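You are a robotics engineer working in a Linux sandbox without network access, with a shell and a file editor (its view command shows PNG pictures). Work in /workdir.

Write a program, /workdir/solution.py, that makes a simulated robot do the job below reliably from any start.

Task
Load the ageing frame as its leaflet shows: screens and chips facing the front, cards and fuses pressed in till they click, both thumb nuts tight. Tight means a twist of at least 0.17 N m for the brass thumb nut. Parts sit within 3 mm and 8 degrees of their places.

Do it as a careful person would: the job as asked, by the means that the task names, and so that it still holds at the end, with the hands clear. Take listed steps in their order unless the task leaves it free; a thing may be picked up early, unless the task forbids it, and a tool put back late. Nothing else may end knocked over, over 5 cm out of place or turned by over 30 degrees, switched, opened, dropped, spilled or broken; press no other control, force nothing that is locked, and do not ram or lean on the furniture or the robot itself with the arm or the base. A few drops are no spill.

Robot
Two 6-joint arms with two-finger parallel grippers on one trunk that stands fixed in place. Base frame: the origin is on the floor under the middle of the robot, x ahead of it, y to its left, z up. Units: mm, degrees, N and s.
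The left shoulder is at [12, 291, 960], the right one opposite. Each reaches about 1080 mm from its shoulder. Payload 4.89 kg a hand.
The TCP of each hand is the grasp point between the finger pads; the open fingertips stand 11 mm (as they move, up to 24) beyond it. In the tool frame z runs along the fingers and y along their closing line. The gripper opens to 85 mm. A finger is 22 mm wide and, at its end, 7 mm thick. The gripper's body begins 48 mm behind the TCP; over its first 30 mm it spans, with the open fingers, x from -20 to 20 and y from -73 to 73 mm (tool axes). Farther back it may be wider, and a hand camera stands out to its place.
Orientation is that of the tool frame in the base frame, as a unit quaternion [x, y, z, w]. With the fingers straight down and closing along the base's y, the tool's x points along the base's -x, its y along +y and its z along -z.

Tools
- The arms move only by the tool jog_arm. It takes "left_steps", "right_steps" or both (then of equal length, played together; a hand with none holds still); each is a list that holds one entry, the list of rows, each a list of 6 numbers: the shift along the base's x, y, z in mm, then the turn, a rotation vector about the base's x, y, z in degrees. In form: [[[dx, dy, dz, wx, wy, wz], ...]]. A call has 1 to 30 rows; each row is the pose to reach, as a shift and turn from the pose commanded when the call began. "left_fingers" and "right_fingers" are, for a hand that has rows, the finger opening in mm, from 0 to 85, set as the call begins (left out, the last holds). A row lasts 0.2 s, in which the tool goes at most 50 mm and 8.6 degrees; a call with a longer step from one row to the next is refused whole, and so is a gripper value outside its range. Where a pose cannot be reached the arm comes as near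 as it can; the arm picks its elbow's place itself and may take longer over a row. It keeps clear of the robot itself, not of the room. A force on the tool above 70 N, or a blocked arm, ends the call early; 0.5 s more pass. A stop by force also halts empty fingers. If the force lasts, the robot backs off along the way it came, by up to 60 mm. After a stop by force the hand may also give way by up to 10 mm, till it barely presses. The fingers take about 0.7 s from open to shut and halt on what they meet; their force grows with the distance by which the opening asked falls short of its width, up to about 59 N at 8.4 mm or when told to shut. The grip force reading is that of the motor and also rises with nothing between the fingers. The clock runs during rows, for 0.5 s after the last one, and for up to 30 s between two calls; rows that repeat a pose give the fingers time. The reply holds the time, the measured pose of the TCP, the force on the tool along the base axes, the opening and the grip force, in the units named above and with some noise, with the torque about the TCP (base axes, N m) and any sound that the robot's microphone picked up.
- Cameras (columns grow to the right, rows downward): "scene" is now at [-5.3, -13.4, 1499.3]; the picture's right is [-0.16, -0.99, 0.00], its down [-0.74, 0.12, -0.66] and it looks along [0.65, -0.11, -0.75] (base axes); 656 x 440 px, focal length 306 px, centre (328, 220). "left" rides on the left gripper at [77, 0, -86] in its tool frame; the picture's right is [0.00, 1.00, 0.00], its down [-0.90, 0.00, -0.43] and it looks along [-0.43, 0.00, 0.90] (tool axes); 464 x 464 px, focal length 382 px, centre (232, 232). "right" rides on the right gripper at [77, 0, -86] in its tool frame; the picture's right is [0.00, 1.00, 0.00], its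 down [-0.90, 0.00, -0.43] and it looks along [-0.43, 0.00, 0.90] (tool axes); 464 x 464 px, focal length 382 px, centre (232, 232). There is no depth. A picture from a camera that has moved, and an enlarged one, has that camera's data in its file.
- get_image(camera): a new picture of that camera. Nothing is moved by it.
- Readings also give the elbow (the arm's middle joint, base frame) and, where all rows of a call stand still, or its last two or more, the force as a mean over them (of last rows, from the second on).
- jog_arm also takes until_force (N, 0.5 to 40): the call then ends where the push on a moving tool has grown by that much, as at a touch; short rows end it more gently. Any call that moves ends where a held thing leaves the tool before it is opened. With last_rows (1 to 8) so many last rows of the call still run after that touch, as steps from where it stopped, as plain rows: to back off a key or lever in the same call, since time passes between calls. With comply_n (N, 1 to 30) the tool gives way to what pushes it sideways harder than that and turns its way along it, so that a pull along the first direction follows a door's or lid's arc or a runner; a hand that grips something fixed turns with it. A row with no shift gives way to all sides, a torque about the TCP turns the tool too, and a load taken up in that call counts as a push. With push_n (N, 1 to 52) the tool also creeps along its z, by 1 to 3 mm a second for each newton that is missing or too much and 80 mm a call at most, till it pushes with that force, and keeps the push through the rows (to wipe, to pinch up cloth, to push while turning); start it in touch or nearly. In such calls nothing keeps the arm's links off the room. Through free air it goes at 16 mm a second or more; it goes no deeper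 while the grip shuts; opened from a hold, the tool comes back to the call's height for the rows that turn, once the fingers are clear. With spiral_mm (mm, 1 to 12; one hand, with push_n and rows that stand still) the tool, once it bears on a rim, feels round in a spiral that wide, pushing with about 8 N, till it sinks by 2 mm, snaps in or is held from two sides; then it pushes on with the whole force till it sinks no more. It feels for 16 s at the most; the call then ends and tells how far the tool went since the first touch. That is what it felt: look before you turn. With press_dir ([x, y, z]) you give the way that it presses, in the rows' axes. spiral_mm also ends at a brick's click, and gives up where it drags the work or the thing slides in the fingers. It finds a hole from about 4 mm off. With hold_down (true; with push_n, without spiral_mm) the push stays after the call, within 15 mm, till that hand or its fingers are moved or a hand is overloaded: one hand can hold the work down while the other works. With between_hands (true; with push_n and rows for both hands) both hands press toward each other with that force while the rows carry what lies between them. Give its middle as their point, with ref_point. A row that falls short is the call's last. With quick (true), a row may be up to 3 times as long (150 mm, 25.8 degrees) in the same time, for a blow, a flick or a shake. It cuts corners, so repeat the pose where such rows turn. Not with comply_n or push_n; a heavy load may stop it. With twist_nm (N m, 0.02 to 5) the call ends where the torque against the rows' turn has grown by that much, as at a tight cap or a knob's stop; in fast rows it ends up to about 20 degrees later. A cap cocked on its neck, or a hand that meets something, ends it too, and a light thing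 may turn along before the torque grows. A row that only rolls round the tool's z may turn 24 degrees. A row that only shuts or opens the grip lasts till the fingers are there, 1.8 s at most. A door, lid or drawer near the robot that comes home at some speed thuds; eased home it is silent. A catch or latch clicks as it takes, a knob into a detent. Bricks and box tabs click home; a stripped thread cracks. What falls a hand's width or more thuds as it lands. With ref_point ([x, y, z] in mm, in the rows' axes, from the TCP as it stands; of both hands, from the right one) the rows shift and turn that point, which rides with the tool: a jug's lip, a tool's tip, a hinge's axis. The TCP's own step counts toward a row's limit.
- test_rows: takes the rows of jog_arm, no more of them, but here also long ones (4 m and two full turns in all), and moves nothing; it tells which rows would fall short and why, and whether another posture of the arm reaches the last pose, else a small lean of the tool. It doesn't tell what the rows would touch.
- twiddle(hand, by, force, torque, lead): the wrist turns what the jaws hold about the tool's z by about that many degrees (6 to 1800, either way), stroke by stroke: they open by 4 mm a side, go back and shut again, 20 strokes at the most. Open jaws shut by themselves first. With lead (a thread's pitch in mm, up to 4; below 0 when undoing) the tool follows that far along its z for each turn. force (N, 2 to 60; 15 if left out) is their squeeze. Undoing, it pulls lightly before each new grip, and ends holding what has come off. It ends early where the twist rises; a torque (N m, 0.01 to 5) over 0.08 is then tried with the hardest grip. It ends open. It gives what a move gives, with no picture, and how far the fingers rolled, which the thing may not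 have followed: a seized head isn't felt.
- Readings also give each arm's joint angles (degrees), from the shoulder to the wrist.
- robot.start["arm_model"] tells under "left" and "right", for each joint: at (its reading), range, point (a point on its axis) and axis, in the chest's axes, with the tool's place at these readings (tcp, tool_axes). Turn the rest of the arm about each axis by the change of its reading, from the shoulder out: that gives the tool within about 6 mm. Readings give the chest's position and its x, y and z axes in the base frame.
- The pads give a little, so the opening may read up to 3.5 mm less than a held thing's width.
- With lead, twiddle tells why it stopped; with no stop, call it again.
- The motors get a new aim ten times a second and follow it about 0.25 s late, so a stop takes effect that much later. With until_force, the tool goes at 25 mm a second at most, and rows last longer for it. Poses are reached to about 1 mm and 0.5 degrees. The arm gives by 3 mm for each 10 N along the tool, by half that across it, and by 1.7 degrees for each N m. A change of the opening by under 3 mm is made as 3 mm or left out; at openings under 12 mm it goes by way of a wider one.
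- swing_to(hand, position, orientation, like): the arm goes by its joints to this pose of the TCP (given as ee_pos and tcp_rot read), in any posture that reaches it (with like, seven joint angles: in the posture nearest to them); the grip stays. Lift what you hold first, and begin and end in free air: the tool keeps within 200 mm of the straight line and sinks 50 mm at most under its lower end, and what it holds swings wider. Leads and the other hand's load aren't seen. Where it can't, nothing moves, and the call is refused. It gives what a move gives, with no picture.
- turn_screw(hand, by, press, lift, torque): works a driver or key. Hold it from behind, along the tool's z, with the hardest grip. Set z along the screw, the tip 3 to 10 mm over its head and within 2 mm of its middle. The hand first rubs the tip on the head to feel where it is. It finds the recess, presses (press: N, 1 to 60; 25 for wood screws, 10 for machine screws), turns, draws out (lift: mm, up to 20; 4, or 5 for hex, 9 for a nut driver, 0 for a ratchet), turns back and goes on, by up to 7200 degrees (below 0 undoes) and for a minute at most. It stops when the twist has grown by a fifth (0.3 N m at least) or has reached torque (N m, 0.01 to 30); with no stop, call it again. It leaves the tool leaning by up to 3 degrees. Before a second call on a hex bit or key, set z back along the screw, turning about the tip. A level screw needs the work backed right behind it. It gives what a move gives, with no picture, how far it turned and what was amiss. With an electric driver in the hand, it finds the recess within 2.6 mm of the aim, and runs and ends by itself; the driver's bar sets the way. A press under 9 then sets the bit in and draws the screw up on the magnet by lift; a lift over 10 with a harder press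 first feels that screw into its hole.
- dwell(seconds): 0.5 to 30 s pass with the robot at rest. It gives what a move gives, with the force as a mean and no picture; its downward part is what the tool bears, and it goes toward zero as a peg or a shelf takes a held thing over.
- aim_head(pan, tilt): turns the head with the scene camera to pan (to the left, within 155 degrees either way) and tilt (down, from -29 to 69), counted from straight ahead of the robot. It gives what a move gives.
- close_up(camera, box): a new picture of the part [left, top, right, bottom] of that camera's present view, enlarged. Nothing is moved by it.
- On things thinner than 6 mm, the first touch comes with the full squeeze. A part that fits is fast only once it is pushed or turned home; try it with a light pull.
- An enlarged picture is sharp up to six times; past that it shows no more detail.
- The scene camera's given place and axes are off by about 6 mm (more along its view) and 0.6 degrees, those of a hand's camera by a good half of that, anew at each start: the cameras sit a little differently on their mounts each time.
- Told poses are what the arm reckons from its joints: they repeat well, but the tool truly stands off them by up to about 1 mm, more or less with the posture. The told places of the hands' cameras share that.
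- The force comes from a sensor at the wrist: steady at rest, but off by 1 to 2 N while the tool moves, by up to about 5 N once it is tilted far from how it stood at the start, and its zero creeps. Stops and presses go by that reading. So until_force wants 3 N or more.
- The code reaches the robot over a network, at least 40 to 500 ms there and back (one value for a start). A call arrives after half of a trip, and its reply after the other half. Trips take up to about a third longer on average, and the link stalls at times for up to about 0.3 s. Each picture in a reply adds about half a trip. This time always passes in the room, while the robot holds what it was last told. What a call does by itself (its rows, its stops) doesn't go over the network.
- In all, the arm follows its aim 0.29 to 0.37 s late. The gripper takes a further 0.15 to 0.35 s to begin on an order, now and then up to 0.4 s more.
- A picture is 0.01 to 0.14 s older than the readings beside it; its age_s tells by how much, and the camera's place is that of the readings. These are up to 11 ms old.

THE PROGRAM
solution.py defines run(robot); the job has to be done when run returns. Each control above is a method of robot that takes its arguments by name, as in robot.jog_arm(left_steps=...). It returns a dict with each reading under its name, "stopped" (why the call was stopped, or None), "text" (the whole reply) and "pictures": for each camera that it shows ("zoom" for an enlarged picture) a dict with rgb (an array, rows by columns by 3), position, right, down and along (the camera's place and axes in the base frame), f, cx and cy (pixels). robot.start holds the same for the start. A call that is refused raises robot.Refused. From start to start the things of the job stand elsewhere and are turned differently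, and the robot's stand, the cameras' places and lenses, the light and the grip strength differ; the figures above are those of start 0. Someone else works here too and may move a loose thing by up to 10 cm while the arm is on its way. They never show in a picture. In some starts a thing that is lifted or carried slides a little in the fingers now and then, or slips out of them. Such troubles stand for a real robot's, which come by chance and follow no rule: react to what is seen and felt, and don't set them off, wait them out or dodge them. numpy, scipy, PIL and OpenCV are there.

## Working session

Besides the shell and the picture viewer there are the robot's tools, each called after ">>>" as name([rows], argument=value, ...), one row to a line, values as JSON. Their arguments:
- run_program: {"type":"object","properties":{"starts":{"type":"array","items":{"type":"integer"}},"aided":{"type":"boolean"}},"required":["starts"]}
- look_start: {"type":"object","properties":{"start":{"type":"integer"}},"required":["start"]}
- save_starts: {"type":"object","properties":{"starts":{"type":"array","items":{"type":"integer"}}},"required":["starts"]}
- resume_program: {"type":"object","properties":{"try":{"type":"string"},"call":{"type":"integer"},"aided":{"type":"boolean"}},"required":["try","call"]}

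Start 0 reads:
time_s: 0.0
left_ee_pos: [552.4, 94.0, 1042.6]
left_tcp_rot: [0.001, 1.0, 0.0, 0.0]
left_ft_force: [0.0, 0.0, 0.0]
left_moment: [0.0, 0.0, 0.0]
left_grip_width: 85.3
left_gripper_force: 0.0
left_joint angles: [20.4, 12.7, 0.0, 90.5, 103.2, 90.0, 20.3]
left_elbow: [144.8, 381.0, 1375.1]
right_ee_pos: [573.7, -337.2, 1096.5]
right_tcp_rot: [0.002, 1.0, 0.001, 0.0]
right_ft_force: [0.0, 0.0, 0.0]
right_moment: [0.0, 0.0, 0.0]
right_grip_width: 85.3
right_gripper_force: 0.2
right_joint angles: [-5.8, 1.8, 0.0, 95.0, 96.8, 89.9, -5.6]
right_elbow: [74.0, -414.0, 1384.9]
chest position: [-0.1, 0.0, 960.1]
chest axes: [[1.0, -0.0002, 0.0], [0.0002, 1.0, 0.0], [0.0, 0.0, 1.0]]
head pan, tilt: [-9.4, 48.8]
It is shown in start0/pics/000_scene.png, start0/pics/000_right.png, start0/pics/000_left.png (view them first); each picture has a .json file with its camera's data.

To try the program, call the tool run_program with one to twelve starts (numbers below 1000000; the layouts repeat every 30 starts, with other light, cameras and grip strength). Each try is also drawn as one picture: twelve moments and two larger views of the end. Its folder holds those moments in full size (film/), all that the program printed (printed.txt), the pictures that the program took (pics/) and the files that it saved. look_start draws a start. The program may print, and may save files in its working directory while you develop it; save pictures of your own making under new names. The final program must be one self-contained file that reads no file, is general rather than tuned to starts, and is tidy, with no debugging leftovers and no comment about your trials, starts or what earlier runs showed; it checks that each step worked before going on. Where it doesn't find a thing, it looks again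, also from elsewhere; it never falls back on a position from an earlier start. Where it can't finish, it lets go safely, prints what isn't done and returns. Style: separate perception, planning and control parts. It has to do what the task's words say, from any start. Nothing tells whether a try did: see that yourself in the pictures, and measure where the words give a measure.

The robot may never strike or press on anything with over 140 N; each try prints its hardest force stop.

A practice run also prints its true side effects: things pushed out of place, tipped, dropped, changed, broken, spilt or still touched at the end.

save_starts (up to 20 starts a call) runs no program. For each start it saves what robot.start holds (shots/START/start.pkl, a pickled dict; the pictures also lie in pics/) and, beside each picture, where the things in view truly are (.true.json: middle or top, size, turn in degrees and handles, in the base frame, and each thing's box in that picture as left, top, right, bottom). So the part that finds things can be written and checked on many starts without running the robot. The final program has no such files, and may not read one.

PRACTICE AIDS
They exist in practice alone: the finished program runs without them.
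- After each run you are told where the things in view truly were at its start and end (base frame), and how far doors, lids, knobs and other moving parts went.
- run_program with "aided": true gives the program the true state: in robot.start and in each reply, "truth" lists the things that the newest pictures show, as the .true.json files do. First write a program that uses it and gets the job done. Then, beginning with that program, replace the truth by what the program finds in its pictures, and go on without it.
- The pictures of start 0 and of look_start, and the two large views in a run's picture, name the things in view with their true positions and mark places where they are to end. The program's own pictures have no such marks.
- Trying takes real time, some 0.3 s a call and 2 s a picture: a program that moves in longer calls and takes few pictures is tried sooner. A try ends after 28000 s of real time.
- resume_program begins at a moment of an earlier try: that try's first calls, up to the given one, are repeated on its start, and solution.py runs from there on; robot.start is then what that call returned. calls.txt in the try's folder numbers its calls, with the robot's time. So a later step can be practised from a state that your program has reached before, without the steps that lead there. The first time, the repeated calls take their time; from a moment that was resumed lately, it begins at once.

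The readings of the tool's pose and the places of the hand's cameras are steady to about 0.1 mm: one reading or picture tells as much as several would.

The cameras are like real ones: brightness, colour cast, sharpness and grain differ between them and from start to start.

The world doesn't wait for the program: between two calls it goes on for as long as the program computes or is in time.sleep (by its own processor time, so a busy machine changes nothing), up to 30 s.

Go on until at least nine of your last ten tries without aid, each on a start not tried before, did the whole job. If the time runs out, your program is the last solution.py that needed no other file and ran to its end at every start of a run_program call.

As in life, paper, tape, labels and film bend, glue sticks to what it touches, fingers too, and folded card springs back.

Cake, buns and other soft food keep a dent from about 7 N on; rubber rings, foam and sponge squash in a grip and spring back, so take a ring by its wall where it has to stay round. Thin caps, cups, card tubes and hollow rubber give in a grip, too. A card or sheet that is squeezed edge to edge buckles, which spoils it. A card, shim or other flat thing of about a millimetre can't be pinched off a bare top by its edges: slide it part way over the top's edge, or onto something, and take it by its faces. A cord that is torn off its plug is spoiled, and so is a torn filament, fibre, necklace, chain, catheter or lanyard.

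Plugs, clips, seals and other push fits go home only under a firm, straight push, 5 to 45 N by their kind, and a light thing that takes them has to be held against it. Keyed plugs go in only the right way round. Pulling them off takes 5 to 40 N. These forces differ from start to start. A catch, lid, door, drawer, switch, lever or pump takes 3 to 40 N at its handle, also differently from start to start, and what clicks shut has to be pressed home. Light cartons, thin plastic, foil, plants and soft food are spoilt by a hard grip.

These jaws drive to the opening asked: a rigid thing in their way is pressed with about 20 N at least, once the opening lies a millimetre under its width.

```bash
cd /workdir; ls -laR . | head -50; cat start0/pics/*.json; nproc; free -g; python3 -V
```

```text
.:
total 16
drwxr-xr-x  4 agent agent 4096 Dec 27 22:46 .
drwxr-xr-x 22 root  root  4096 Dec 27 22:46 ..
drwxr-xr-x  2 agent agent 4096 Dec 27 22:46 pics
drwxr-xr-x  3 agent agent 4096 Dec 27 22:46 start0

./pics:
total 8
drwxr-xr-x 2 agent agent 4096 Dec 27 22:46 .
drwxr-xr-x 4 agent agent 4096 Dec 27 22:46 ..

./start0:
total 12
drwxr-xr-x 3 agent agent 4096 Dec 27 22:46 .
drwxr-xr-x 4 agent agent 4096 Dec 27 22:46 ..
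drwxr-xr-x 2 agent agent 4096 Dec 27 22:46 pics

./start0/pics:
total 1096
drwxr-xr-x 2 agent agent   4096 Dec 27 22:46 .
drwxr-xr-x 3 agent agent   4096 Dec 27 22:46 ..
-rw-r--r-- 1 agent agent    193 Jan  1  1970 000_left.json
-rw-r--r-- 1 agent agent 298279 Jan  1  1970 000_left.png
-rw-r--r-- 1 agent agent    193 Jan  1  1970 000_right.json
-rw-r--r-- 1 agent agent 338854 Jan  1  1970 000_right.png
-rw-r--r-- 1 agent agent    196 Jan  1  1970 000_scene.json
-rw-r--r-- 1 agent agent 461445 Jan  1  1970 000_scene.png
{"position": [475.6, 94.4, 1129.7], "right": [0.0023, 1.0, 0.0005], "down": [0.9022, -0.0023, 0.4313], "along": [0.4313, -0.0006, -0.9022], "f": 381.9, "cx": 232.0, "cy": 232.0, "age_s": 0.081}{"position": [496.8, -337.1, 1182.6], "right": [0.0035, 1.0, 0.0028], "down": [0.9024, -0.0044, 0.4309], "along": [0.4309, 0.001, -0.9024], "f": 381.9, "cx": 232.0, "cy": 232.0, "age_s": 0.084}{"position": [-5.3, -13.4, 1499.3], "right": [-0.1642, -0.9864, 0.0], "down": [-0.7427, 0.1237, -0.6581], "along": [0.6492, -0.1081, -0.7529], "f": 306.2, "cx": 328.0, "cy": 220.0, "age_s": 0.103}2
               total        used        free      shared  buff/cache   available
Mem:               3           0           3           0           0           3
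Swap:              0           0           0
Python 3.13.15
```

View /workdir/start0/pics/000_scene.png

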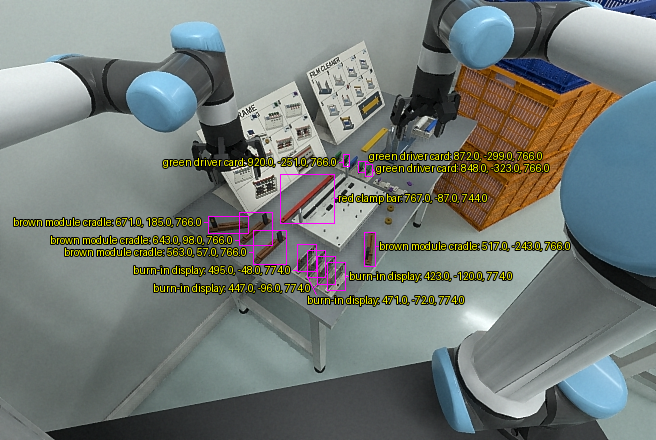

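View /workdir/start0/pics/000_right.png

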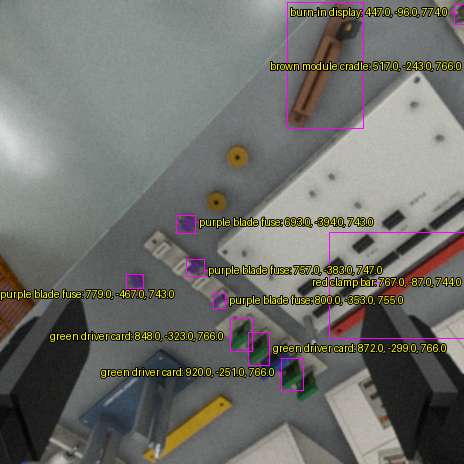

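View /workdir/start0/pics/000_left.png

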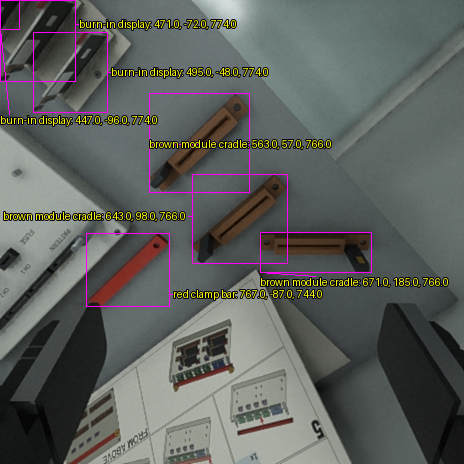

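>>> save_starts(starts=[0,1,2,3,4,5,6,7,8,9,10,11,12,13,14,15,16,17,18,19])

```text
shots/0: start.pkl, pics/000_scene.true.json, pics/000_right.true.json, pics/000_left.true.json
shots/1: start.pkl, pics/000_scene.true.json, pics/000_right.true.json, pics/000_left.true.json
shots/2: start.pkl, pics/000_scene.true.json, pics/000_right.true.json, pics/000_left.true.json
shots/3: start.pkl, pics/000_scene.true.json, pics/000_right.true.json, pics/000_left.true.json
shots/4: start.pkl, pics/000_scene.true.json, pics/000_right.true.json, pics/000_left.true.json
shots/5: start.pkl, pics/000_scene.true.json, pics/000_right.true.json, pics/000_left.true.json
shots/6: start.pkl, pics/000_scene.true.json, pics/000_right.true.json, pics/000_left.true.json
shots/7: start.pkl, pics/000_scene.true.json, pics/000_right.true.json, pics/000_left.true.json
shots/8: start.pkl, pics/000_scene.true.json, pics/000_right.true.json, pics/000_left.true.json
shots/9: start.pkl, pics/000_scene.true.json, pics/000_right.true.json, pics/000_left.true.json
shots/10: start.pkl, pics/000_scene.true.json, pics/000_right.true.json, pics/000_left.true.json
shots/11: start.pkl, pics/000_scene.true.json, pics/000_right.true.json, pics/000_left.true.json
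shots/12: start.pkl, pics/000_scene.true.json, pics/000_right.true.json, pics/000_left.true.json
shots/13: start.pkl, pics/000_scene.true.json, pics/000_right.true.json, pics/000_left.true.json
shots/14: start.pkl, pics/000_scene.true.json, pics/000_right.true.json, pics/000_left.true.json
shots/15: start.pkl, pics/000_scene.true.json, pics/000_right.true.json, pics/000_left.true.json
shots/16: start.pkl, pics/000_scene.true.json, pics/000_right.true.json, pics/000_left.true.json
shots/17: start.pkl, pics/000_scene.true.json, pics/000_right.true.json, pics/000_left.true.json
shots/18: start.pkl, pics/000_scene.true.json, pics/000_right.true.json, pics/000_left.true.json
shots/19: start.pkl, pics/000_scene.true.json, pics/000_right.true.json, pics/000_left.true.json
```

>>> look_start(start=1)

```text
time_s: 0.0
left_ee_pos: [610.5, 126.5, 1048.2]
left_tcp_rot: [0.0, 1.0, 0.0, 0.0]
left_ft_force: [0.0, 0.0, 0.0]
left_moment: [0.0, 0.0, 0.0]
left_grip_width: 85.2
left_gripper_force: 0.1
left_joint angles: [15.7, 17.1, 0.0, 84.1, 101.2, 90.0, 15.6]
left_elbow: [178.0, 380.0, 1366.0]
right_ee_pos: [500.5, -252.5, 1109.4]
right_tcp_rot: [0.0, 1.0, 0.0, 0.0]
right_ft_force: [0.0, 0.0, 0.0]
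right_moment: [0.0, 0.0, 0.0]
right_grip_width: 85.2
right_gripper_force: 0.1
right_joint angles: [4.3, -5.2, 0.0, 99.9, 94.7, 90.0, 4.4]
right_elbow: [20.8, -416.0, 1383.1]
chest position: [0.1, -0.1, 960.0]
chest axes: [[1.0, -0.0002, 0.0], [0.0002, 1.0, 0.0], [0.0, 0.0, 1.0]]
head pan, tilt: [-3.4, 47.8]
pictures: runs/002_start1/pics/000_scene.png, runs/002_start1/pics/000_right.png, runs/002_start1/pics/000_left.png
```

```bash
cd /workdir; ls -R shots/0 runs; cat shots/0/pics/*.true.json; python3 -c "
import pickle
s=pickle.load(open('shots/0/start.pkl','rb'))
for k,v in s.items():
    if k=='pictures':
        for c,p in v.items(): print(c,{a:(b if a!='rgb' else b.shape) for a,b in p.items()})
    else: print(k,repr(v))
"; pip list 2>/dev/null
```

```text
runs:
002_start1

runs/002_start1:
pics

runs/002_start1/pics:
000_left.json
000_left.png
000_right.json
000_right.png
000_scene.json
000_scene.png

shots/0:
pics
start.pkl

shots/0/pics:
000_left.json
000_left.png
000_left.true.json
000_right.json
000_right.png
000_right.true.json
000_scene.json
000_scene.png
000_scene.true.json
{"time_s": 0.0, "things": [{"name": "brown module cradle", "centre": [517.0, -243.0, 766.0], "size": [122.0, 20.0, 52.0], "yaw": 160.0, "tilt": 0, "foot_top_z": [740.0, 792.0]}, {"name": "burn-in display", "centre": [423.0, -120.0, 774.0], "size": [84.0, 60.0, 2.0], "yaw": -45.0, "tilt": 90, "foot_top_z": [744.0, 804.0]}, {"name": "brown module cradle", "centre": [563.0, 57.0, 766.0], "size": [122.0, 20.0, 52.0], "yaw": -47.0, "tilt": 0, "foot_top_z": [740.0, 792.0], "box": [149, 93, 249, 192]}, {"name": "burn-in display", "centre": [447.0, -96.0, 774.0], "size": [84.0, 60.0, 2.0], "yaw": -45.0, "tilt": 90, "foot_top_z": [744.0, 804.0], "box": [0, 0, 19, 29]}, {"name": "brown module cradle",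 "centre": [671.0, 185.0, 766.0], "size": [122.0, 20.0, 52.0], "yaw": 90.0, "tilt": 0, "foot_top_z": [740.0, 792.0], "box": [260, 232, 371, 272]}, {"name": "burn-in display", "centre": [471.0, -72.0, 774.0], "size": [84.0, 60.0, 2.0], "yaw": -45.0, "tilt": 90, "foot_top_z": [744.0, 804.0], "box": [0, 0, 75, 81]}, {"name": "brown module cradle", "centre": [643.0, 98.0, 766.0], "size": [122.0, 20.0, 52.0], "yaw": -47.0, "tilt": 0, "foot_top_z": [740.0, 792.0], "box": [192, 174, 287, 263]}, {"name": "burn-in display", "centre": [495.0, -48.0, 774.0], "size": [84.0, 60.0, 2.0], "yaw": -45.0, "tilt": 90, "foot_top_z": [744.0, 804.0], "box": [33, 32, 107, 112]}, {"name": "red clamp bar", "centre": [767.0, -87.0, 744.0], "size": [286.0, 16.0, 8.0], "yaw": -46.0, "tilt": 0, "foot_top_z": [740.0, 748.0], "box": [86, 233, 169, 306]}, {"name": "purple blade fuse", "centre": [693.0, -394.0, 743.0], "size": [19.0, 5.0, 19.0], "yaw": 154.0, "tilt": 90, "foot_top_z": [740.0, 745.0]}, {"name": "green driver card", "centre": [848.0, -323.0, 766.0], "size": [34.0, 8.0, 44.0], "yaw": -45.0, "tilt": 3, "foot_top_z": [744.0, 788.0]}, {"name": "purple blade fuse", "centre": [779.0, -467.0, 743.0], "size": [19.0, 5.0, 19.0], "yaw": -172.0, "tilt": 90, "foot_top_z": [740.0, 745.0]}, {"name": "green driver card", "centre": [872.0, -299.0, 766.0], "size": [34.0, 8.0, 44.0], "yaw": -45.0, "tilt": 3, "foot_top_z": [744.0, 788.0]}, {"name": "purple blade fuse", "centre": [757.0, -383.0, 747.0], "size": [19.0, 5.0, 19.0], "yaw": -42.0, "tilt": 90, "foot_top_z": [744.0, 749.0]}, {"name": "green driver card", "centre": [920.0, -251.0, 766.0], "size": [34.0, 8.0, 44.0], "yaw": -45.0, "tilt": 3, "foot_top_z": [744.0, 788.0]}, {"name": "purple blade fuse", "centre": [800.0, -353.0, 755.0], "size": [19.0,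 5.0, 19.0], "yaw": -45.0, "tilt": 0, "foot_top_z": [745.0, 764.0]}]}{"time_s": 0.0, "things": [{"name": "brown module cradle", "centre": [517.0, -243.0, 766.0], "size": [122.0, 20.0, 52.0], "yaw": 160.0, "tilt": 0, "foot_top_z": [740.0, 792.0], "box": [287, 2, 363, 128]}, {"name": "burn-in display", "centre": [423.0, -120.0, 774.0], "size": [84.0, 60.0, 2.0], "yaw": -45.0, "tilt": 90, "foot_top_z": [744.0, 804.0]}, {"name": "brown module cradle", "centre": [563.0, 57.0, 766.0], "size": [122.0, 20.0, 52.0], "yaw": -47.0, "tilt": 0, "foot_top_z": [740.0, 792.0]}, {"name": "burn-in display", "centre": [447.0, -96.0, 774.0], "size": [84.0, 60.0, 2.0], "yaw": -45.0, "tilt": 90, "foot_top_z": [744.0, 804.0], "box": [454, 4, 464, 24]}, {"name": "brown module cradle", "centre": [671.0, 185.0, 766.0], "size": [122.0, 20.0, 52.0], "yaw": 90.0, "tilt": 0, "foot_top_z": [740.0, 792.0]}, {"name": "burn-in display", "centre": [471.0, -72.0, 774.0], "size": [84.0, 60.0, 2.0], "yaw": -45.0, "tilt": 90, "foot_top_z": [744.0, 804.0]}, {"name": "brown module cradle", "centre": [643.0, 98.0, 766.0], "size": [122.0, 20.0, 52.0], "yaw": -47.0, "tilt": 0, "foot_top_z": [740.0, 792.0]}, {"name": "burn-in display", "centre": [495.0, -48.0, 774.0], "size": [84.0, 60.0, 2.0], "yaw": -45.0, "tilt": 90, "foot_top_z": [744.0, 804.0]}, {"name": "red clamp bar", "centre": [767.0, -87.0, 744.0], "size": [286.0, 16.0, 8.0], "yaw": -46.0, "tilt": 0, "foot_top_z": [740.0, 748.0], "box": [329, 232, 464, 338]}, {"name": "purple blade fuse", "centre": [693.0, -394.0, 743.0], "size": [19.0, 5.0, 19.0], "yaw": 154.0, "tilt": 90, "foot_top_z": [740.0, 745.0], "box": [176, 215, 195, 233]}, {"name": "green driver card", "centre": [848.0, -323.0, 766.0], "size": [34.0, 8.0, 44.0], "yaw": -45.0, "tilt": 3, "foot_top_z":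 [744.0, 788.0], "box": [230, 318, 252, 351]}, {"name": "purple blade fuse", "centre": [779.0, -467.0, 743.0], "size": [19.0, 5.0, 19.0], "yaw": -172.0, "tilt": 90, "foot_top_z": [740.0, 745.0], "box": [126, 274, 143, 288]}, {"name": "green driver card", "centre": [872.0, -299.0, 766.0], "size": [34.0, 8.0, 44.0], "yaw": -45.0, "tilt": 3, "foot_top_z": [744.0, 788.0], "box": [248, 332, 269, 365]}, {"name": "purple blade fuse", "centre": [757.0, -383.0, 747.0], "size": [19.0, 5.0, 19.0], "yaw": -42.0, "tilt": 90, "foot_top_z": [744.0, 749.0], "box": [186, 259, 204, 276]}, {"name": "green driver card", "centre": [920.0, -251.0, 766.0], "size": [34.0, 8.0, 44.0], "yaw": -45.0, "tilt": 3, "foot_top_z": [744.0, 788.0], "box": [281, 358, 303, 390]}, {"name": "purple blade fuse", "centre": [800.0, -353.0, 755.0], "size": [19.0, 5.0, 19.0], "yaw": -45.0, "tilt": 0, "foot_top_z": [745.0, 764.0], "box": [213, 293, 225, 308]}]}{"time_s": 0.0, "things": [{"name": "brown module cradle", "centre": [517.0, -243.0, 766.0], "size": [122.0, 20.0, 52.0], "yaw": 160.0, "tilt": 0, "foot_top_z": [740.0, 792.0], "box": [364, 232, 375, 266]}, {"name": "burn-in display", "centre": [423.0, -120.0, 774.0], "size": [84.0, 60.0, 2.0], "yaw": -45.0, "tilt": 90, "foot_top_z": [744.0, 804.0], "box": [327, 262, 345, 290]}, {"name": "brown module cradle", "centre": [563.0, 57.0, 766.0], "size": [122.0, 20.0, 52.0], "yaw": -47.0, "tilt": 0, "foot_top_z": [740.0, 792.0], "box": [253, 230, 286, 264]}, {"name": "burn-in display", "centre": [447.0, -96.0, 774.0], "size": [84.0, 60.0, 2.0], "yaw": -45.0, "tilt": 90, "foot_top_z": [744.0, 804.0], "box": [317, 256, 335, 284]}, {"name": "brown module cradle", "centre": [671.0, 185.0, 766.0], "size": [122.0, 20.0, 52.0], "yaw": 90.0, "tilt": 0, "foot_top_z": [740.0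, 792.0], "box": [208, 216, 248, 233]}, {"name": "burn-in display", "centre": [471.0, -72.0, 774.0], "size": [84.0, 60.0, 2.0], "yaw": -45.0, "tilt": 90, "foot_top_z": [744.0, 804.0], "box": [307, 250, 325, 277]}, {"name": "brown module cradle", "centre": [643.0, 98.0, 766.0], "size": [122.0, 20.0, 52.0], "yaw": -47.0, "tilt": 0, "foot_top_z": [740.0, 792.0], "box": [239, 212, 272, 245]}, {"name": "burn-in display", "centre": [495.0, -48.0, 774.0], "size": [84.0, 60.0, 2.0], "yaw": -45.0, "tilt": 90, "foot_top_z": [744.0, 804.0], "box": [297, 244, 316, 271]}, {"name": "red clamp bar", "centre": [767.0, -87.0, 744.0], "size": [286.0, 16.0, 8.0], "yaw": -46.0, "tilt": 0, "foot_top_z": [740.0, 748.0], "box": [280, 174, 334, 223]}, {"name": "purple blade fuse", "centre": [693.0, -394.0, 743.0], "size": [19.0, 5.0, 19.0], "yaw": 154.0, "tilt": 90, "foot_top_z": [740.0, 745.0]}, {"name": "green driver card", "centre": [848.0, -323.0, 766.0], "size": [34.0, 8.0, 44.0], "yaw": -45.0, "tilt": 3, "foot_top_z": [744.0, 788.0], "box": [365, 164, 372, 176]}, {"name": "purple blade fuse", "centre": [779.0, -467.0, 743.0], "size": [19.0, 5.0, 19.0], "yaw": -172.0, "tilt": 90, "foot_top_z": [740.0, 745.0]}, {"name": "green driver card", "centre": [872.0, -299.0, 766.0], "size": [34.0, 8.0, 44.0], "yaw": -45.0, "tilt": 3, "foot_top_z": [744.0, 788.0], "box": [358, 161, 365, 172]}, {"name": "purple blade fuse", "centre": [757.0, -383.0, 747.0], "size": [19.0, 5.0, 19.0], "yaw": -42.0, "tilt": 90, "foot_top_z": [744.0, 749.0]}, {"name": "green driver card", "centre": [920.0, -251.0, 766.0], "size": [34.0, 8.0, 44.0], "yaw": -45.0, "tilt": 3, "foot_top_z": [744.0, 788.0], "box": [343, 154, 349, 166]}, {"name": "purple blade fuse", "centre": [800.0, -353.0, 755.0], "size": [19.0, 5.0, 19.0],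 "yaw": -45.0, "tilt": 0, "foot_top_z": [745.0, 764.0]}]}stopped None
text 'time_s: 0.0\nleft_ee_pos: [552.4, 94.0, 1042.6]\nleft_tcp_rot: [0.001, 1.0, 0.0, 0.0]\nleft_ft_force: [0.0, 0.0, 0.0]\nleft_moment: [0.0, 0.0, 0.0]\nleft_grip_width: 85.3\nleft_gripper_force: 0.0\nleft_joint angles: [20.4, 12.7, 0.0, 90.5, 103.2, 90.0, 20.3]\nleft_elbow: [144.8, 381.0, 1375.1]\nright_ee_pos: [573.7, -337.2, 1096.5]\nright_tcp_rot: [0.002, 1.0, 0.001, 0.0]\nright_ft_force: [0.0, 0.0, 0.0]\nright_moment: [0.0, 0.0, 0.0]\nright_grip_width: 85.3\nright_gripper_force: 0.2\nright_joint angles: [-5.8, 1.8, 0.0, 95.0, 96.8, 89.9, -5.6]\nright_elbow: [74.0, -414.0, 1384.9]\nchest position: [-0.1, 0.0, 960.1]\nchest axes: [[1.0, -0.0002, 0.0], [0.0002, 1.0, 0.0], [0.0, 0.0, 1.0]]\nhead pan, tilt: [-9.4, 48.8]'
time_s 0.0
left_ee_pos [552.4, 94.0, 1042.6]
left_tcp_rot [0.001, 1.0, 0.0, 0.0]
left_ft_force [0.0, 0.0, 0.0]
left_moment [0.0, 0.0, 0.0]
left_grip_width 85.3
left_gripper_force 0.0
left_joint angles [20.4, 12.7, 0.0, 90.5, 103.2, 90.0, 20.3]
left_elbow [144.8, 381.0, 1375.1]
right_ee_pos [573.7, -337.2, 1096.5]
right_tcp_rot [0.002, 1.0, 0.001, 0.0]
right_ft_force [0.0, 0.0, 0.0]
right_moment [0.0, 0.0, 0.0]
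right_grip_width 85.3
right_gripper_force 0.2
right_joint angles [-5.8, 1.8, 0.0, 95.0, 96.8, 89.9, -5.6]
right_elbow [74.0, -414.0, 1384.9]
chest position [-0.1, 0.0, 960.1]
chest axes [[1.0, -0.0002, 0.0], [0.0002, 1.0, 0.0], [0.0, 0.0, 1.0]]
head pan, tilt [-9.4, 48.8]
scene {'position': array([  -5.3,  -13.4, 1499.3]), 'right': array([-0.1642, -0.9864,  0.    ]), 'down': array([-0.7427,  0.1237, -0.6581]), 'along': array([ 0.6492, -0.1081, -0.7529]), 'f': 306.2, 'cx': 328.0, 'cy': 220.0, 'age_s': 0.103, 'rgb': (440, 656, 3)}
right {'position': array([ 496.8, -337.1, 1182.6]), 'right': array([0.0035, 1.    , 0.0028]), 'down': array([ 0.9024, -0.0044,  0.4309]), 'along': array([ 0.4309,  0.001 , -0.9024]), 'f': 381.9, 'cx': 232.0, 'cy': 232.0, 'age_s': 0.084, 'rgb': (464, 464, 3)}
left {'position': array([ 475.6,   94.4, 1129.7]), 'right': array([2.3e-03, 1.0e+00, 5.0e-04]), 'down': array([ 0.9022, -0.0023,  0.4313]), 'along': array([ 4.313e-01, -6.000e-04, -9.022e-01]), 'f': 381.9, 'cx': 232.0, 'cy': 232.0, 'age_s': 0.081, 'rgb': (464, 464, 3)}
arm_model {'left': {'at': [20.39, 12.7, 0.0, 90.52, 103.22, 90.01, 20.28], 'range': [[-170.0, 170.0], [-95.0, 112.0], [0.0, 0.0], [2.0, 164.0], [-66.0, 273.0], [-170.0, 170.0], [-175.0, 175.0]], 'point': [[60.0, 420.0, 0.0], [11.9, 290.6, 0.0], [11.9, 290.6, 0.0], [145.2, 380.9, 414.6], [502.9, 247.9, 324.9], [458.6, 128.9, 324.9], [552.3, 94.0, 224.9]], 'axis': [[0.0, 0.0, -1.0], [0.3484, 0.9373, 0.0], [0.0, 0.0, 0.0], [0.3484, 0.9373, 0.0], [-0.3484, -0.9373, 0.0], [0.9373, -0.3484, -0.0002], [0.0001, -0.0002, 1.0]], 'slides': [False, False, False, False, False, False, False], 'tcp': [552.3, 94.1, 82.8], 'tool_axes': [[-1.0, 0.0019, 0.0001], [0.0019, 1.0, 0.0002], [-0.0001, 0.0002, -1.0]]}, 'right': {'at': [-5.82, 1.83, 0.0,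 94.96, 96.75, 89.87, -5.61], 'range': [[-170.0, 170.0], [-95.0, 112.0], [0.0, 0.0], [2.0, 164.0], [-66.0, 273.0], [-170.0, 170.0], [-175.0, 175.0]], 'point': [[60.0, -420.0, 0.0], [74.0, -282.7, 0.0], [74.0, -282.7, 0.0], [74.2, -414.4, 424.8], [461.5, -453.9, 378.5], [474.3, -327.5, 378.5], [573.8, -337.4, 278.4]], 'axis': [[0.0, 0.0, 1.0], [0.1014, 0.9948, 0.0], [0.0, 0.0, 0.0], [0.1014, 0.9948, 0.0], [-0.1014, -0.9948, 0.0], [-0.9948, 0.1014, 0.0005], [-0.0003, 0.0023, -1.0]], 'slides': [False, False, False, False, False, False, False], 'tcp': [573.7, -337.1, 136.4], 'tool_axes': [[-1.0, 0.0037, 0.0003], [0.0037, 1.0, 0.0023], [-0.0003, 0.0023, -1.0]]}}
```

View /workdir/runs/002_start1/pics/000_scene.png

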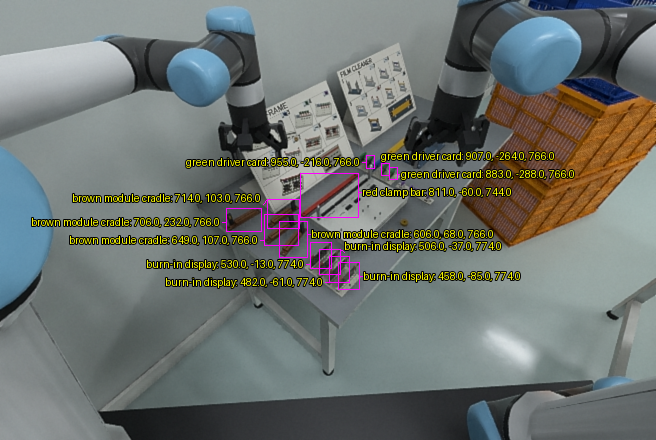

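```bash
cd /workdir; cat > solution.py <<'EOF'
import numpy as np
def run(robot):
    print([m for m in dir(robot) if not m.startswith('_')])
    # move both arms up and outward
    rows_l=[[-15*(i+1),30*(i+1),10*(i+1),0,0,0] for i in range(10)]
    rows_r=[[-15*(i+1),-25*(i+1),10*(i+1),0,0,0] for i in range(10)]
    r=robot.jog_arm(left_steps=[rows_l],right_steps=[rows_r])
    print(r['text'], r.keys(), r['pictures'].keys())
    r=robot.get_image(camera='scene'); print(r['text'])
    for box in ([190,70,350,220],[200,80,280,160],[260,80,340,160],[200,140,280,220],[260,130,340,210],[290,30,400,150],[270,140,400,270],[200,190,310,280],[280,230,390,310],[330,140,420,230]):
        r=robot.close_up(camera='scene',box=box); p=r['pictures']['zoom']; print(r['text'], p['rgb'].shape,p['f'],p['cx'],p['cy'])
    print(r.get('truth'))
EOF
```

```text
(no output)
```

>>> run_program(starts=[0], aided=true)

```text
start 0: the program ran to its end; ended at 6 s after 12 calls; force stops 0; side effects: none; picture: runs/003_start0/film.png
truly, at the start (base frame, mm): brown module cradle middle [517.0, -243.0, 766.0], turned 160.0 degrees; burn-in display middle [423.0, -120.0, 774.0], turned -45.0 degrees; brown module cradle middle [563.0, 57.0, 766.0], turned -47.0 degrees; burn-in display middle [447.0, -96.0, 774.0], turned -45.0 degrees; brown module cradle middle [671.0, 185.0, 766.0], turned 90.0 degrees; burn-in display middle [471.0, -72.0, 774.0], turned -45.0 degrees; brown module cradle middle [643.0, 98.0, 766.0], turned -47.0 degrees; burn-in display middle [495.0, -48.0, 774.0], turned -45.0 degrees; red clamp bar middle [767.0, -87.0, 744.0], turned -46.0 degrees; purple blade fuse middle [693.0, -394.0, 743.0], turned 154.0 degrees; green driver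 card middle [848.0, -323.0, 766.0], turned -45.0 degrees; purple blade fuse middle [779.0, -467.0, 743.0], turned -172.0 degrees; green driver card middle [872.0, -299.0, 766.0], turned -45.0 degrees; purple blade fuse middle [757.0, -383.0, 747.0], turned -42.0 degrees; green driver card middle [920.0, -251.0, 766.0], turned -45.0 degrees; purple blade fuse middle [800.0, -353.0, 755.0], turned -45.0 degrees
truly, at the end (base frame, mm): brown module cradle middle [517.0, -243.0, 766.0], turned 160.0 degrees; burn-in display middle [423.0, -120.0, 774.0], turned -45.0 degrees; brown module cradle middle [563.0, 57.0, 766.0], turned -47.0 degrees; burn-in display middle [447.0, -96.0, 774.0], turned -45.0 degrees; brown module cradle middle [671.0, 185.0, 766.0], turned 90.0 degrees; burn-in display middle [471.0, -72.0, 774.0], turned -45.0 degrees; brown module cradle middle [643.0, 98.0, 766.0], turned -47.0 degrees; burn-in display middle [495.0, -48.0, 774.0], turned -45.0 degrees; red clamp bar middle [767.0, -87.0, 744.0], turned -46.0 degrees; purple blade fuse middle [693.0, -394.0, 743.0], turned 154.0 degrees; green driver card middle [848.0, -323.0, 766.0], turned -45.0 degrees; purple blade fuse middle [779.0, -467.0, 743.0], turned -172.0 degrees; green driver card middle [872.0, -299.0, 766.0], turned -45.0 degrees; purple blade fuse middle [757.0, -383.0, 747.0], turned -42.0 degrees; green driver card middle [920.0, -251.0, 766.0], turned -45.0 degrees; purple blade fuse middle [800.0, -353.0, 755.0], turned -45.0 degrees
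t has an f, cx and cy of its own (440, 656, 3) 1684.2 289.5 -55.0
4.89 times; it has an f, cx and cy of its own (440, 656, 3) 1497.0 98.2 391.1
[{'name': 'brown module cradle', 'centre': [517.0, -243.0, 766.0], 'size': [122.0, 20.0, 52.0], 'yaw': 160.0, 'tilt': 0, 'foot_top_z': [740.0, 792.0]}, {'name': 'burn-in display', 'centre': [423.0, -120.0, 774.0], 'size': [84.0, 60.0, 2.0], 'yaw': -45.0, 'tilt': 90, 'foot_top_z': [744.0, 804.0]}, {'name': 'brown module cradle', 'centre': [563.0, 57.0, 766.0], 'size': [122.0, 20.0, 52.0], 'yaw': -47.0, 'tilt': 0, 'foot_top_z': [740.0, 792.0]}, {'name': 'burn-in display', 'centre': [447.0, -96.0, 774.0], 'size': [84.0, 60.0, 2.0], 'yaw': -45.0, 'tilt': 90, 'foot_top_z': [744.0, 804.0]}, {'name': 'brown module cradle', 'centre': [671.0, 185.0, 766.0], 'size': [122.0, 20.0, 52.0], 'yaw': 90.0, 'tilt': 0, 'foot_top_z': [740.0, 792.0]}, {'name': 'burn-in display', 'centre': [471.0, -72.0, 774.0], 'size': [84.0, 60.0, 2.0], 'yaw': -45.0, 'tilt': 90, 'foot_top_z': [744.0, 804.0]}, {'name': 'brown module cradle', 'centre': [643.0, 98.0, 766.0], 'size': [122.0, 20.0, 52.0], 'yaw': -47.0, 'tilt': 0, 'foot_top_z': [740.0, 792.0]}, {'name': 'burn-in display', 'centre': [495.0, -48.0, 774.0], 'size': [84.0, 60.0, 2.0], 'yaw': -45.0, 'tilt': 90, 'foot_top_z': [744.0, 804.0]}, {'name': 'red clamp bar', 'centre': [767.0, -87.0, 744.0], 'size': [286.0, 16.0, 8.0], 'yaw': -46.0, 'tilt': 0, 'foot_top_z': [740.0, 748.0]}, {'name': 'purple blade fuse', 'centre': [693.0, -394.0, 743.0], 'size': [19.0, 5.0, 19.0], 'yaw': 154.0, 'tilt': 90, 'foot_top_z': [740.0, 745.0]}, {'name': 'green driver card', 'centre': [848.0, -323.0, 766.0], 'size': [34.0, 8.0, 44.0], 'yaw': -45.0, 'tilt': 3, 'foot_top_z': [744.0, 788.0]}, {'name': 'purple blade fuse', 'centre':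 [779.0, -467.0, 743.0], 'size': [19.0, 5.0, 19.0], 'yaw': -172.0, 'tilt': 90, 'foot_top_z': [740.0, 745.0]}, {'name': 'green driver card', 'centre': [872.0, -299.0, 766.0], 'size': [34.0, 8.0, 44.0], 'yaw': -45.0, 'tilt': 3, 'foot_top_z': [744.0, 788.0]}, {'name': 'purple blade fuse', 'centre': [757.0, -383.0, 747.0], 'size': [19.0, 5.0, 19.0], 'yaw': -42.0, 'tilt': 90, 'foot_top_z': [744.0, 749.0]}, {'name': 'green driver card', 'centre': [920.0, -251.0, 766.0], 'size': [34.0, 8.0, 44.0], 'yaw': -45.0, 'tilt': 3, 'foot_top_z': [744.0, 788.0]}, {'name': 'purple blade fuse', 'centre': [800.0, -353.0, 755.0], 'size': [19.0, 5.0, 19.0], 'yaw': -45.0, 'tilt': 0, 'foot_top_z': [745.0, 764.0]}]
```

```bash
cd /workdir; ls -R runs/003_start0; cut -c1-400 runs/003_start0/printed.txt; cat runs/003_start0/calls.txt
```

```text
runs/003_start0:
calls.txt
film
film.png
pics
printed.txt
solution.py

runs/003_start0/film:
00_0s.png
01_0s.png
02_0s.png
03_3s.png
04_3s.png
05_3s.png
06_3s.png
07_3s.png
08_3s.png
09_6s.png
10_6s.png
11_6s.png

runs/003_start0/pics:
000_left.json
000_left.png
000_right.json
000_right.png
000_scene.json
000_scene.png
002_scene.json
002_scene.png
003_zoom.json
003_zoom.png
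004_zoom.json
004_zoom.png
005_zoom.json
005_zoom.png
006_zoom.json
006_zoom.png
007_zoom.json
007_zoom.png
008_zoom.json
008_zoom.png
009_zoom.json
009_zoom.png
010_zoom.json
010_zoom.png
011_zoom.json
011_zoom.png
012_zoom.json
012_zoom.png
['Refused', 'start']
time_s: 2.8
left_ee_pos: [401.6, 394.0, 1142.9]
left_tcp_rot: [0.001, 1.0, -0.002, 0.001]
left_ft_force: [1.3, -1.4, 0.2]
left_moment: [0.21, 0.18, 0.0]
left_grip_width: 85.3
left_gripper_force: 0.0
left_joint angles: [-18.8, -24.4, 0.0, 108.8, 84.5, 89.8, -19.0]
left_elbow: [-104.1, 357.0, 1347.2]
right_ee_pos: [424.0, -586.7, 1196.2]
right_tcp_rot: [0.002, 1.0, 0.003, 0.002]
right_ft_force: [-0.1, 0.6, -0.2]
right_moment: [-0.06, -0.01, 0.0]
right_grip_width: 85.3
right_gripper_force: 0.0
right_joint angles: [-44.4, -14.9, 0.0, 95.0, 80.0, 89.7, -44.2]
right_elbow: [-13.0, -339.1, 1371.2]
left joints allow a turn about the tool's z of: [150.0, -190.0]
right joints allow a turn about the tool's z of: [220.0, -130.0]
chest position: [-0.1, 0.0, 960.1]
chest axes: [[1.0, 0.0, 0.0], [0.0, 1.0, -0.0001], [0.0, 0.0001, 1.0]]
head pan, tilt: [-9.4, 48.8] dict_keys(['stopped', 'text', 'time_s', 'left_ee_pos', 'left_tcp_rot', 'left_ft_force', 'left_moment', 'left_grip_width', 'left_gripper_force', 'left_joint angles', 'left_elbow', 'right_ee_pos', 'right_tcp_rot', 'right_ft_force', 'right_moment', 'right_grip_width', 'right_gripper_force', 'right_joint angles', 'right_elbow', "left joints allow a turn about the tool's z 
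taken
2.93 times; it has an f, cx and cy of its own (440, 656, 3) 898.2 498.1 440.0
5.50 times; it has an f, cx and cy of its own (440, 656, 3) 1684.2 812.0 770.0
5.50 times; it has an f, cx and cy of its own (440, 656, 3) 1684.2 482.0 770.0
5.50 times; it has an f, cx and cy of its own (440, 656, 3) 1684.2 812.0 440.0
5.50 times; it has an f, cx and cy of its own (440, 656, 3) 1684.2 482.0 495.0
3.67 times; it has an f, cx and cy of its own (440, 656, 3) 1122.8 265.7 696.7
3.38 times; it has an f, cx and cy of its own (440, 656, 3) 1036.4 304.3 270.8
4.89 times; it has an f, cx and cy of its own (440, 656, 3) 1497.0 684.9 146.7
5.50 times; it has an f, cx and cy of its own (440, 656, 3) 1684.2 289.5 -55.0
4.89 times; it has an f, cx and cy of its own (440, 656, 3) 1497.0 98.2 391.1
[{'name': 'brown module cradle', 'centre': [517.0, -243.0, 766.0], 'size': [122.0, 20.0, 52.0], 'yaw': 160.0, 'tilt': 0, 'foot_top_z': [740.0, 792.0]}, {'name': 'burn-in display', 'centre': [423.0, -120.0, 774.0], 'size': [84.0, 60.0, 2.0], 'yaw': -45.0, 'tilt': 90, 'foot_top_z': [744.0, 804.0]}, {'name': 'brown module cradle', 'centre': [563.0, 57.0, 766.0], 'size': [122.0, 20.0, 52.0], 'yaw': -4
1 2.8 s jog_arm
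2 3.0 s get_image
3 3.2 s close_up
4 3.5 s close_up
5 3.8 s close_up
6 4.1 s close_up
7 4.4 s close_up
8 4.7 s close_up
9 5.0 s close_up
10 5.2 s close_up
11 5.5 s close_up
12 5.8 s close_up
```

View /workdir/runs/003_start0/pics/003_zoom.png

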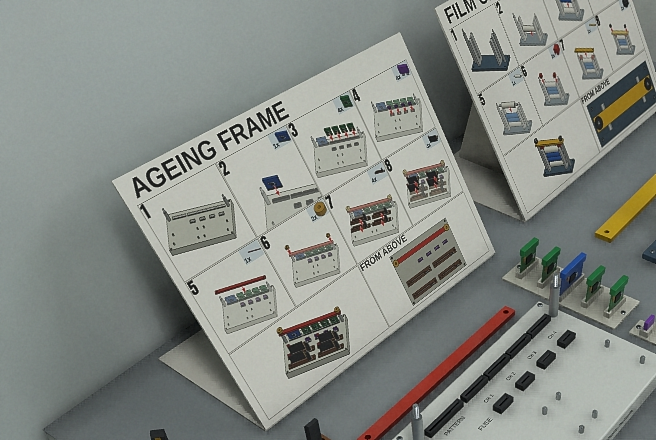

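View /workdir/runs/003_start0/film.png

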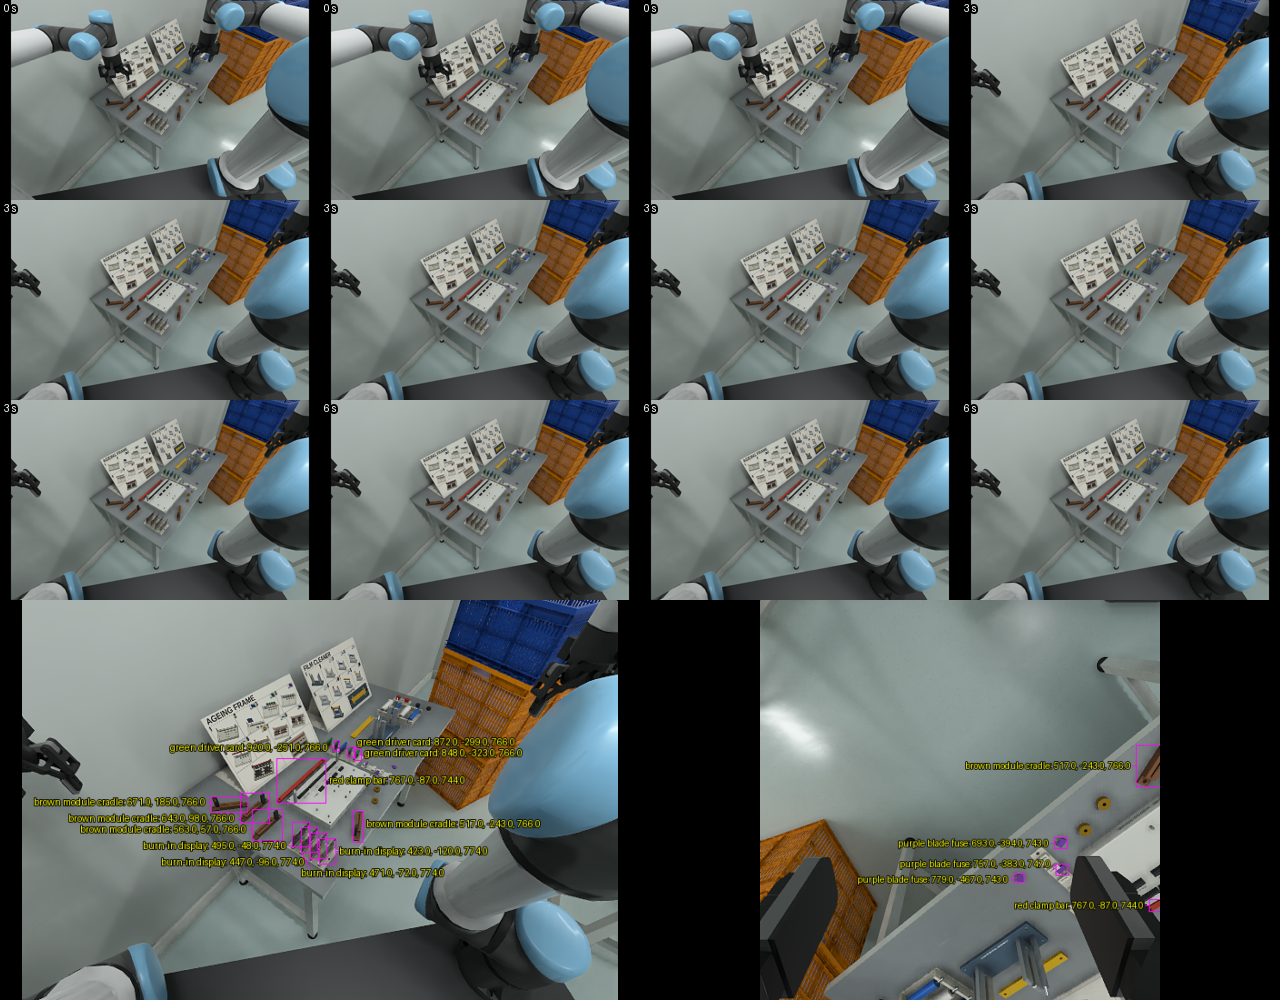

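View /workdir/runs/003_start0/pics/009_zoom.png

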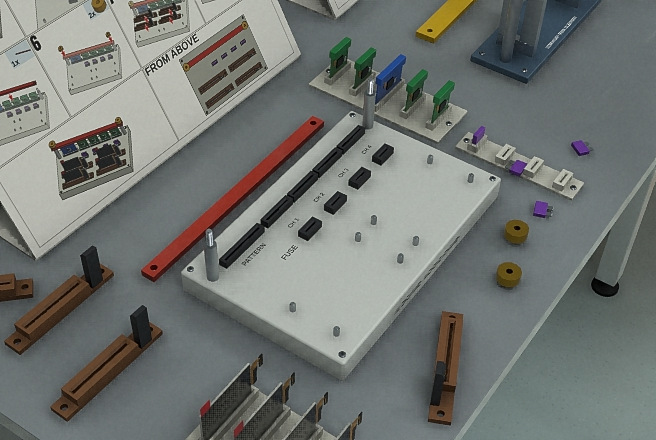

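>>> save_starts(starts=[20,21])

```text
shots/20: start.pkl, pics/000_scene.true.json, pics/000_right.true.json, pics/000_left.true.json
shots/21: start.pkl, pics/000_scene.true.json, pics/000_right.true.json, pics/000_left.true.json
```

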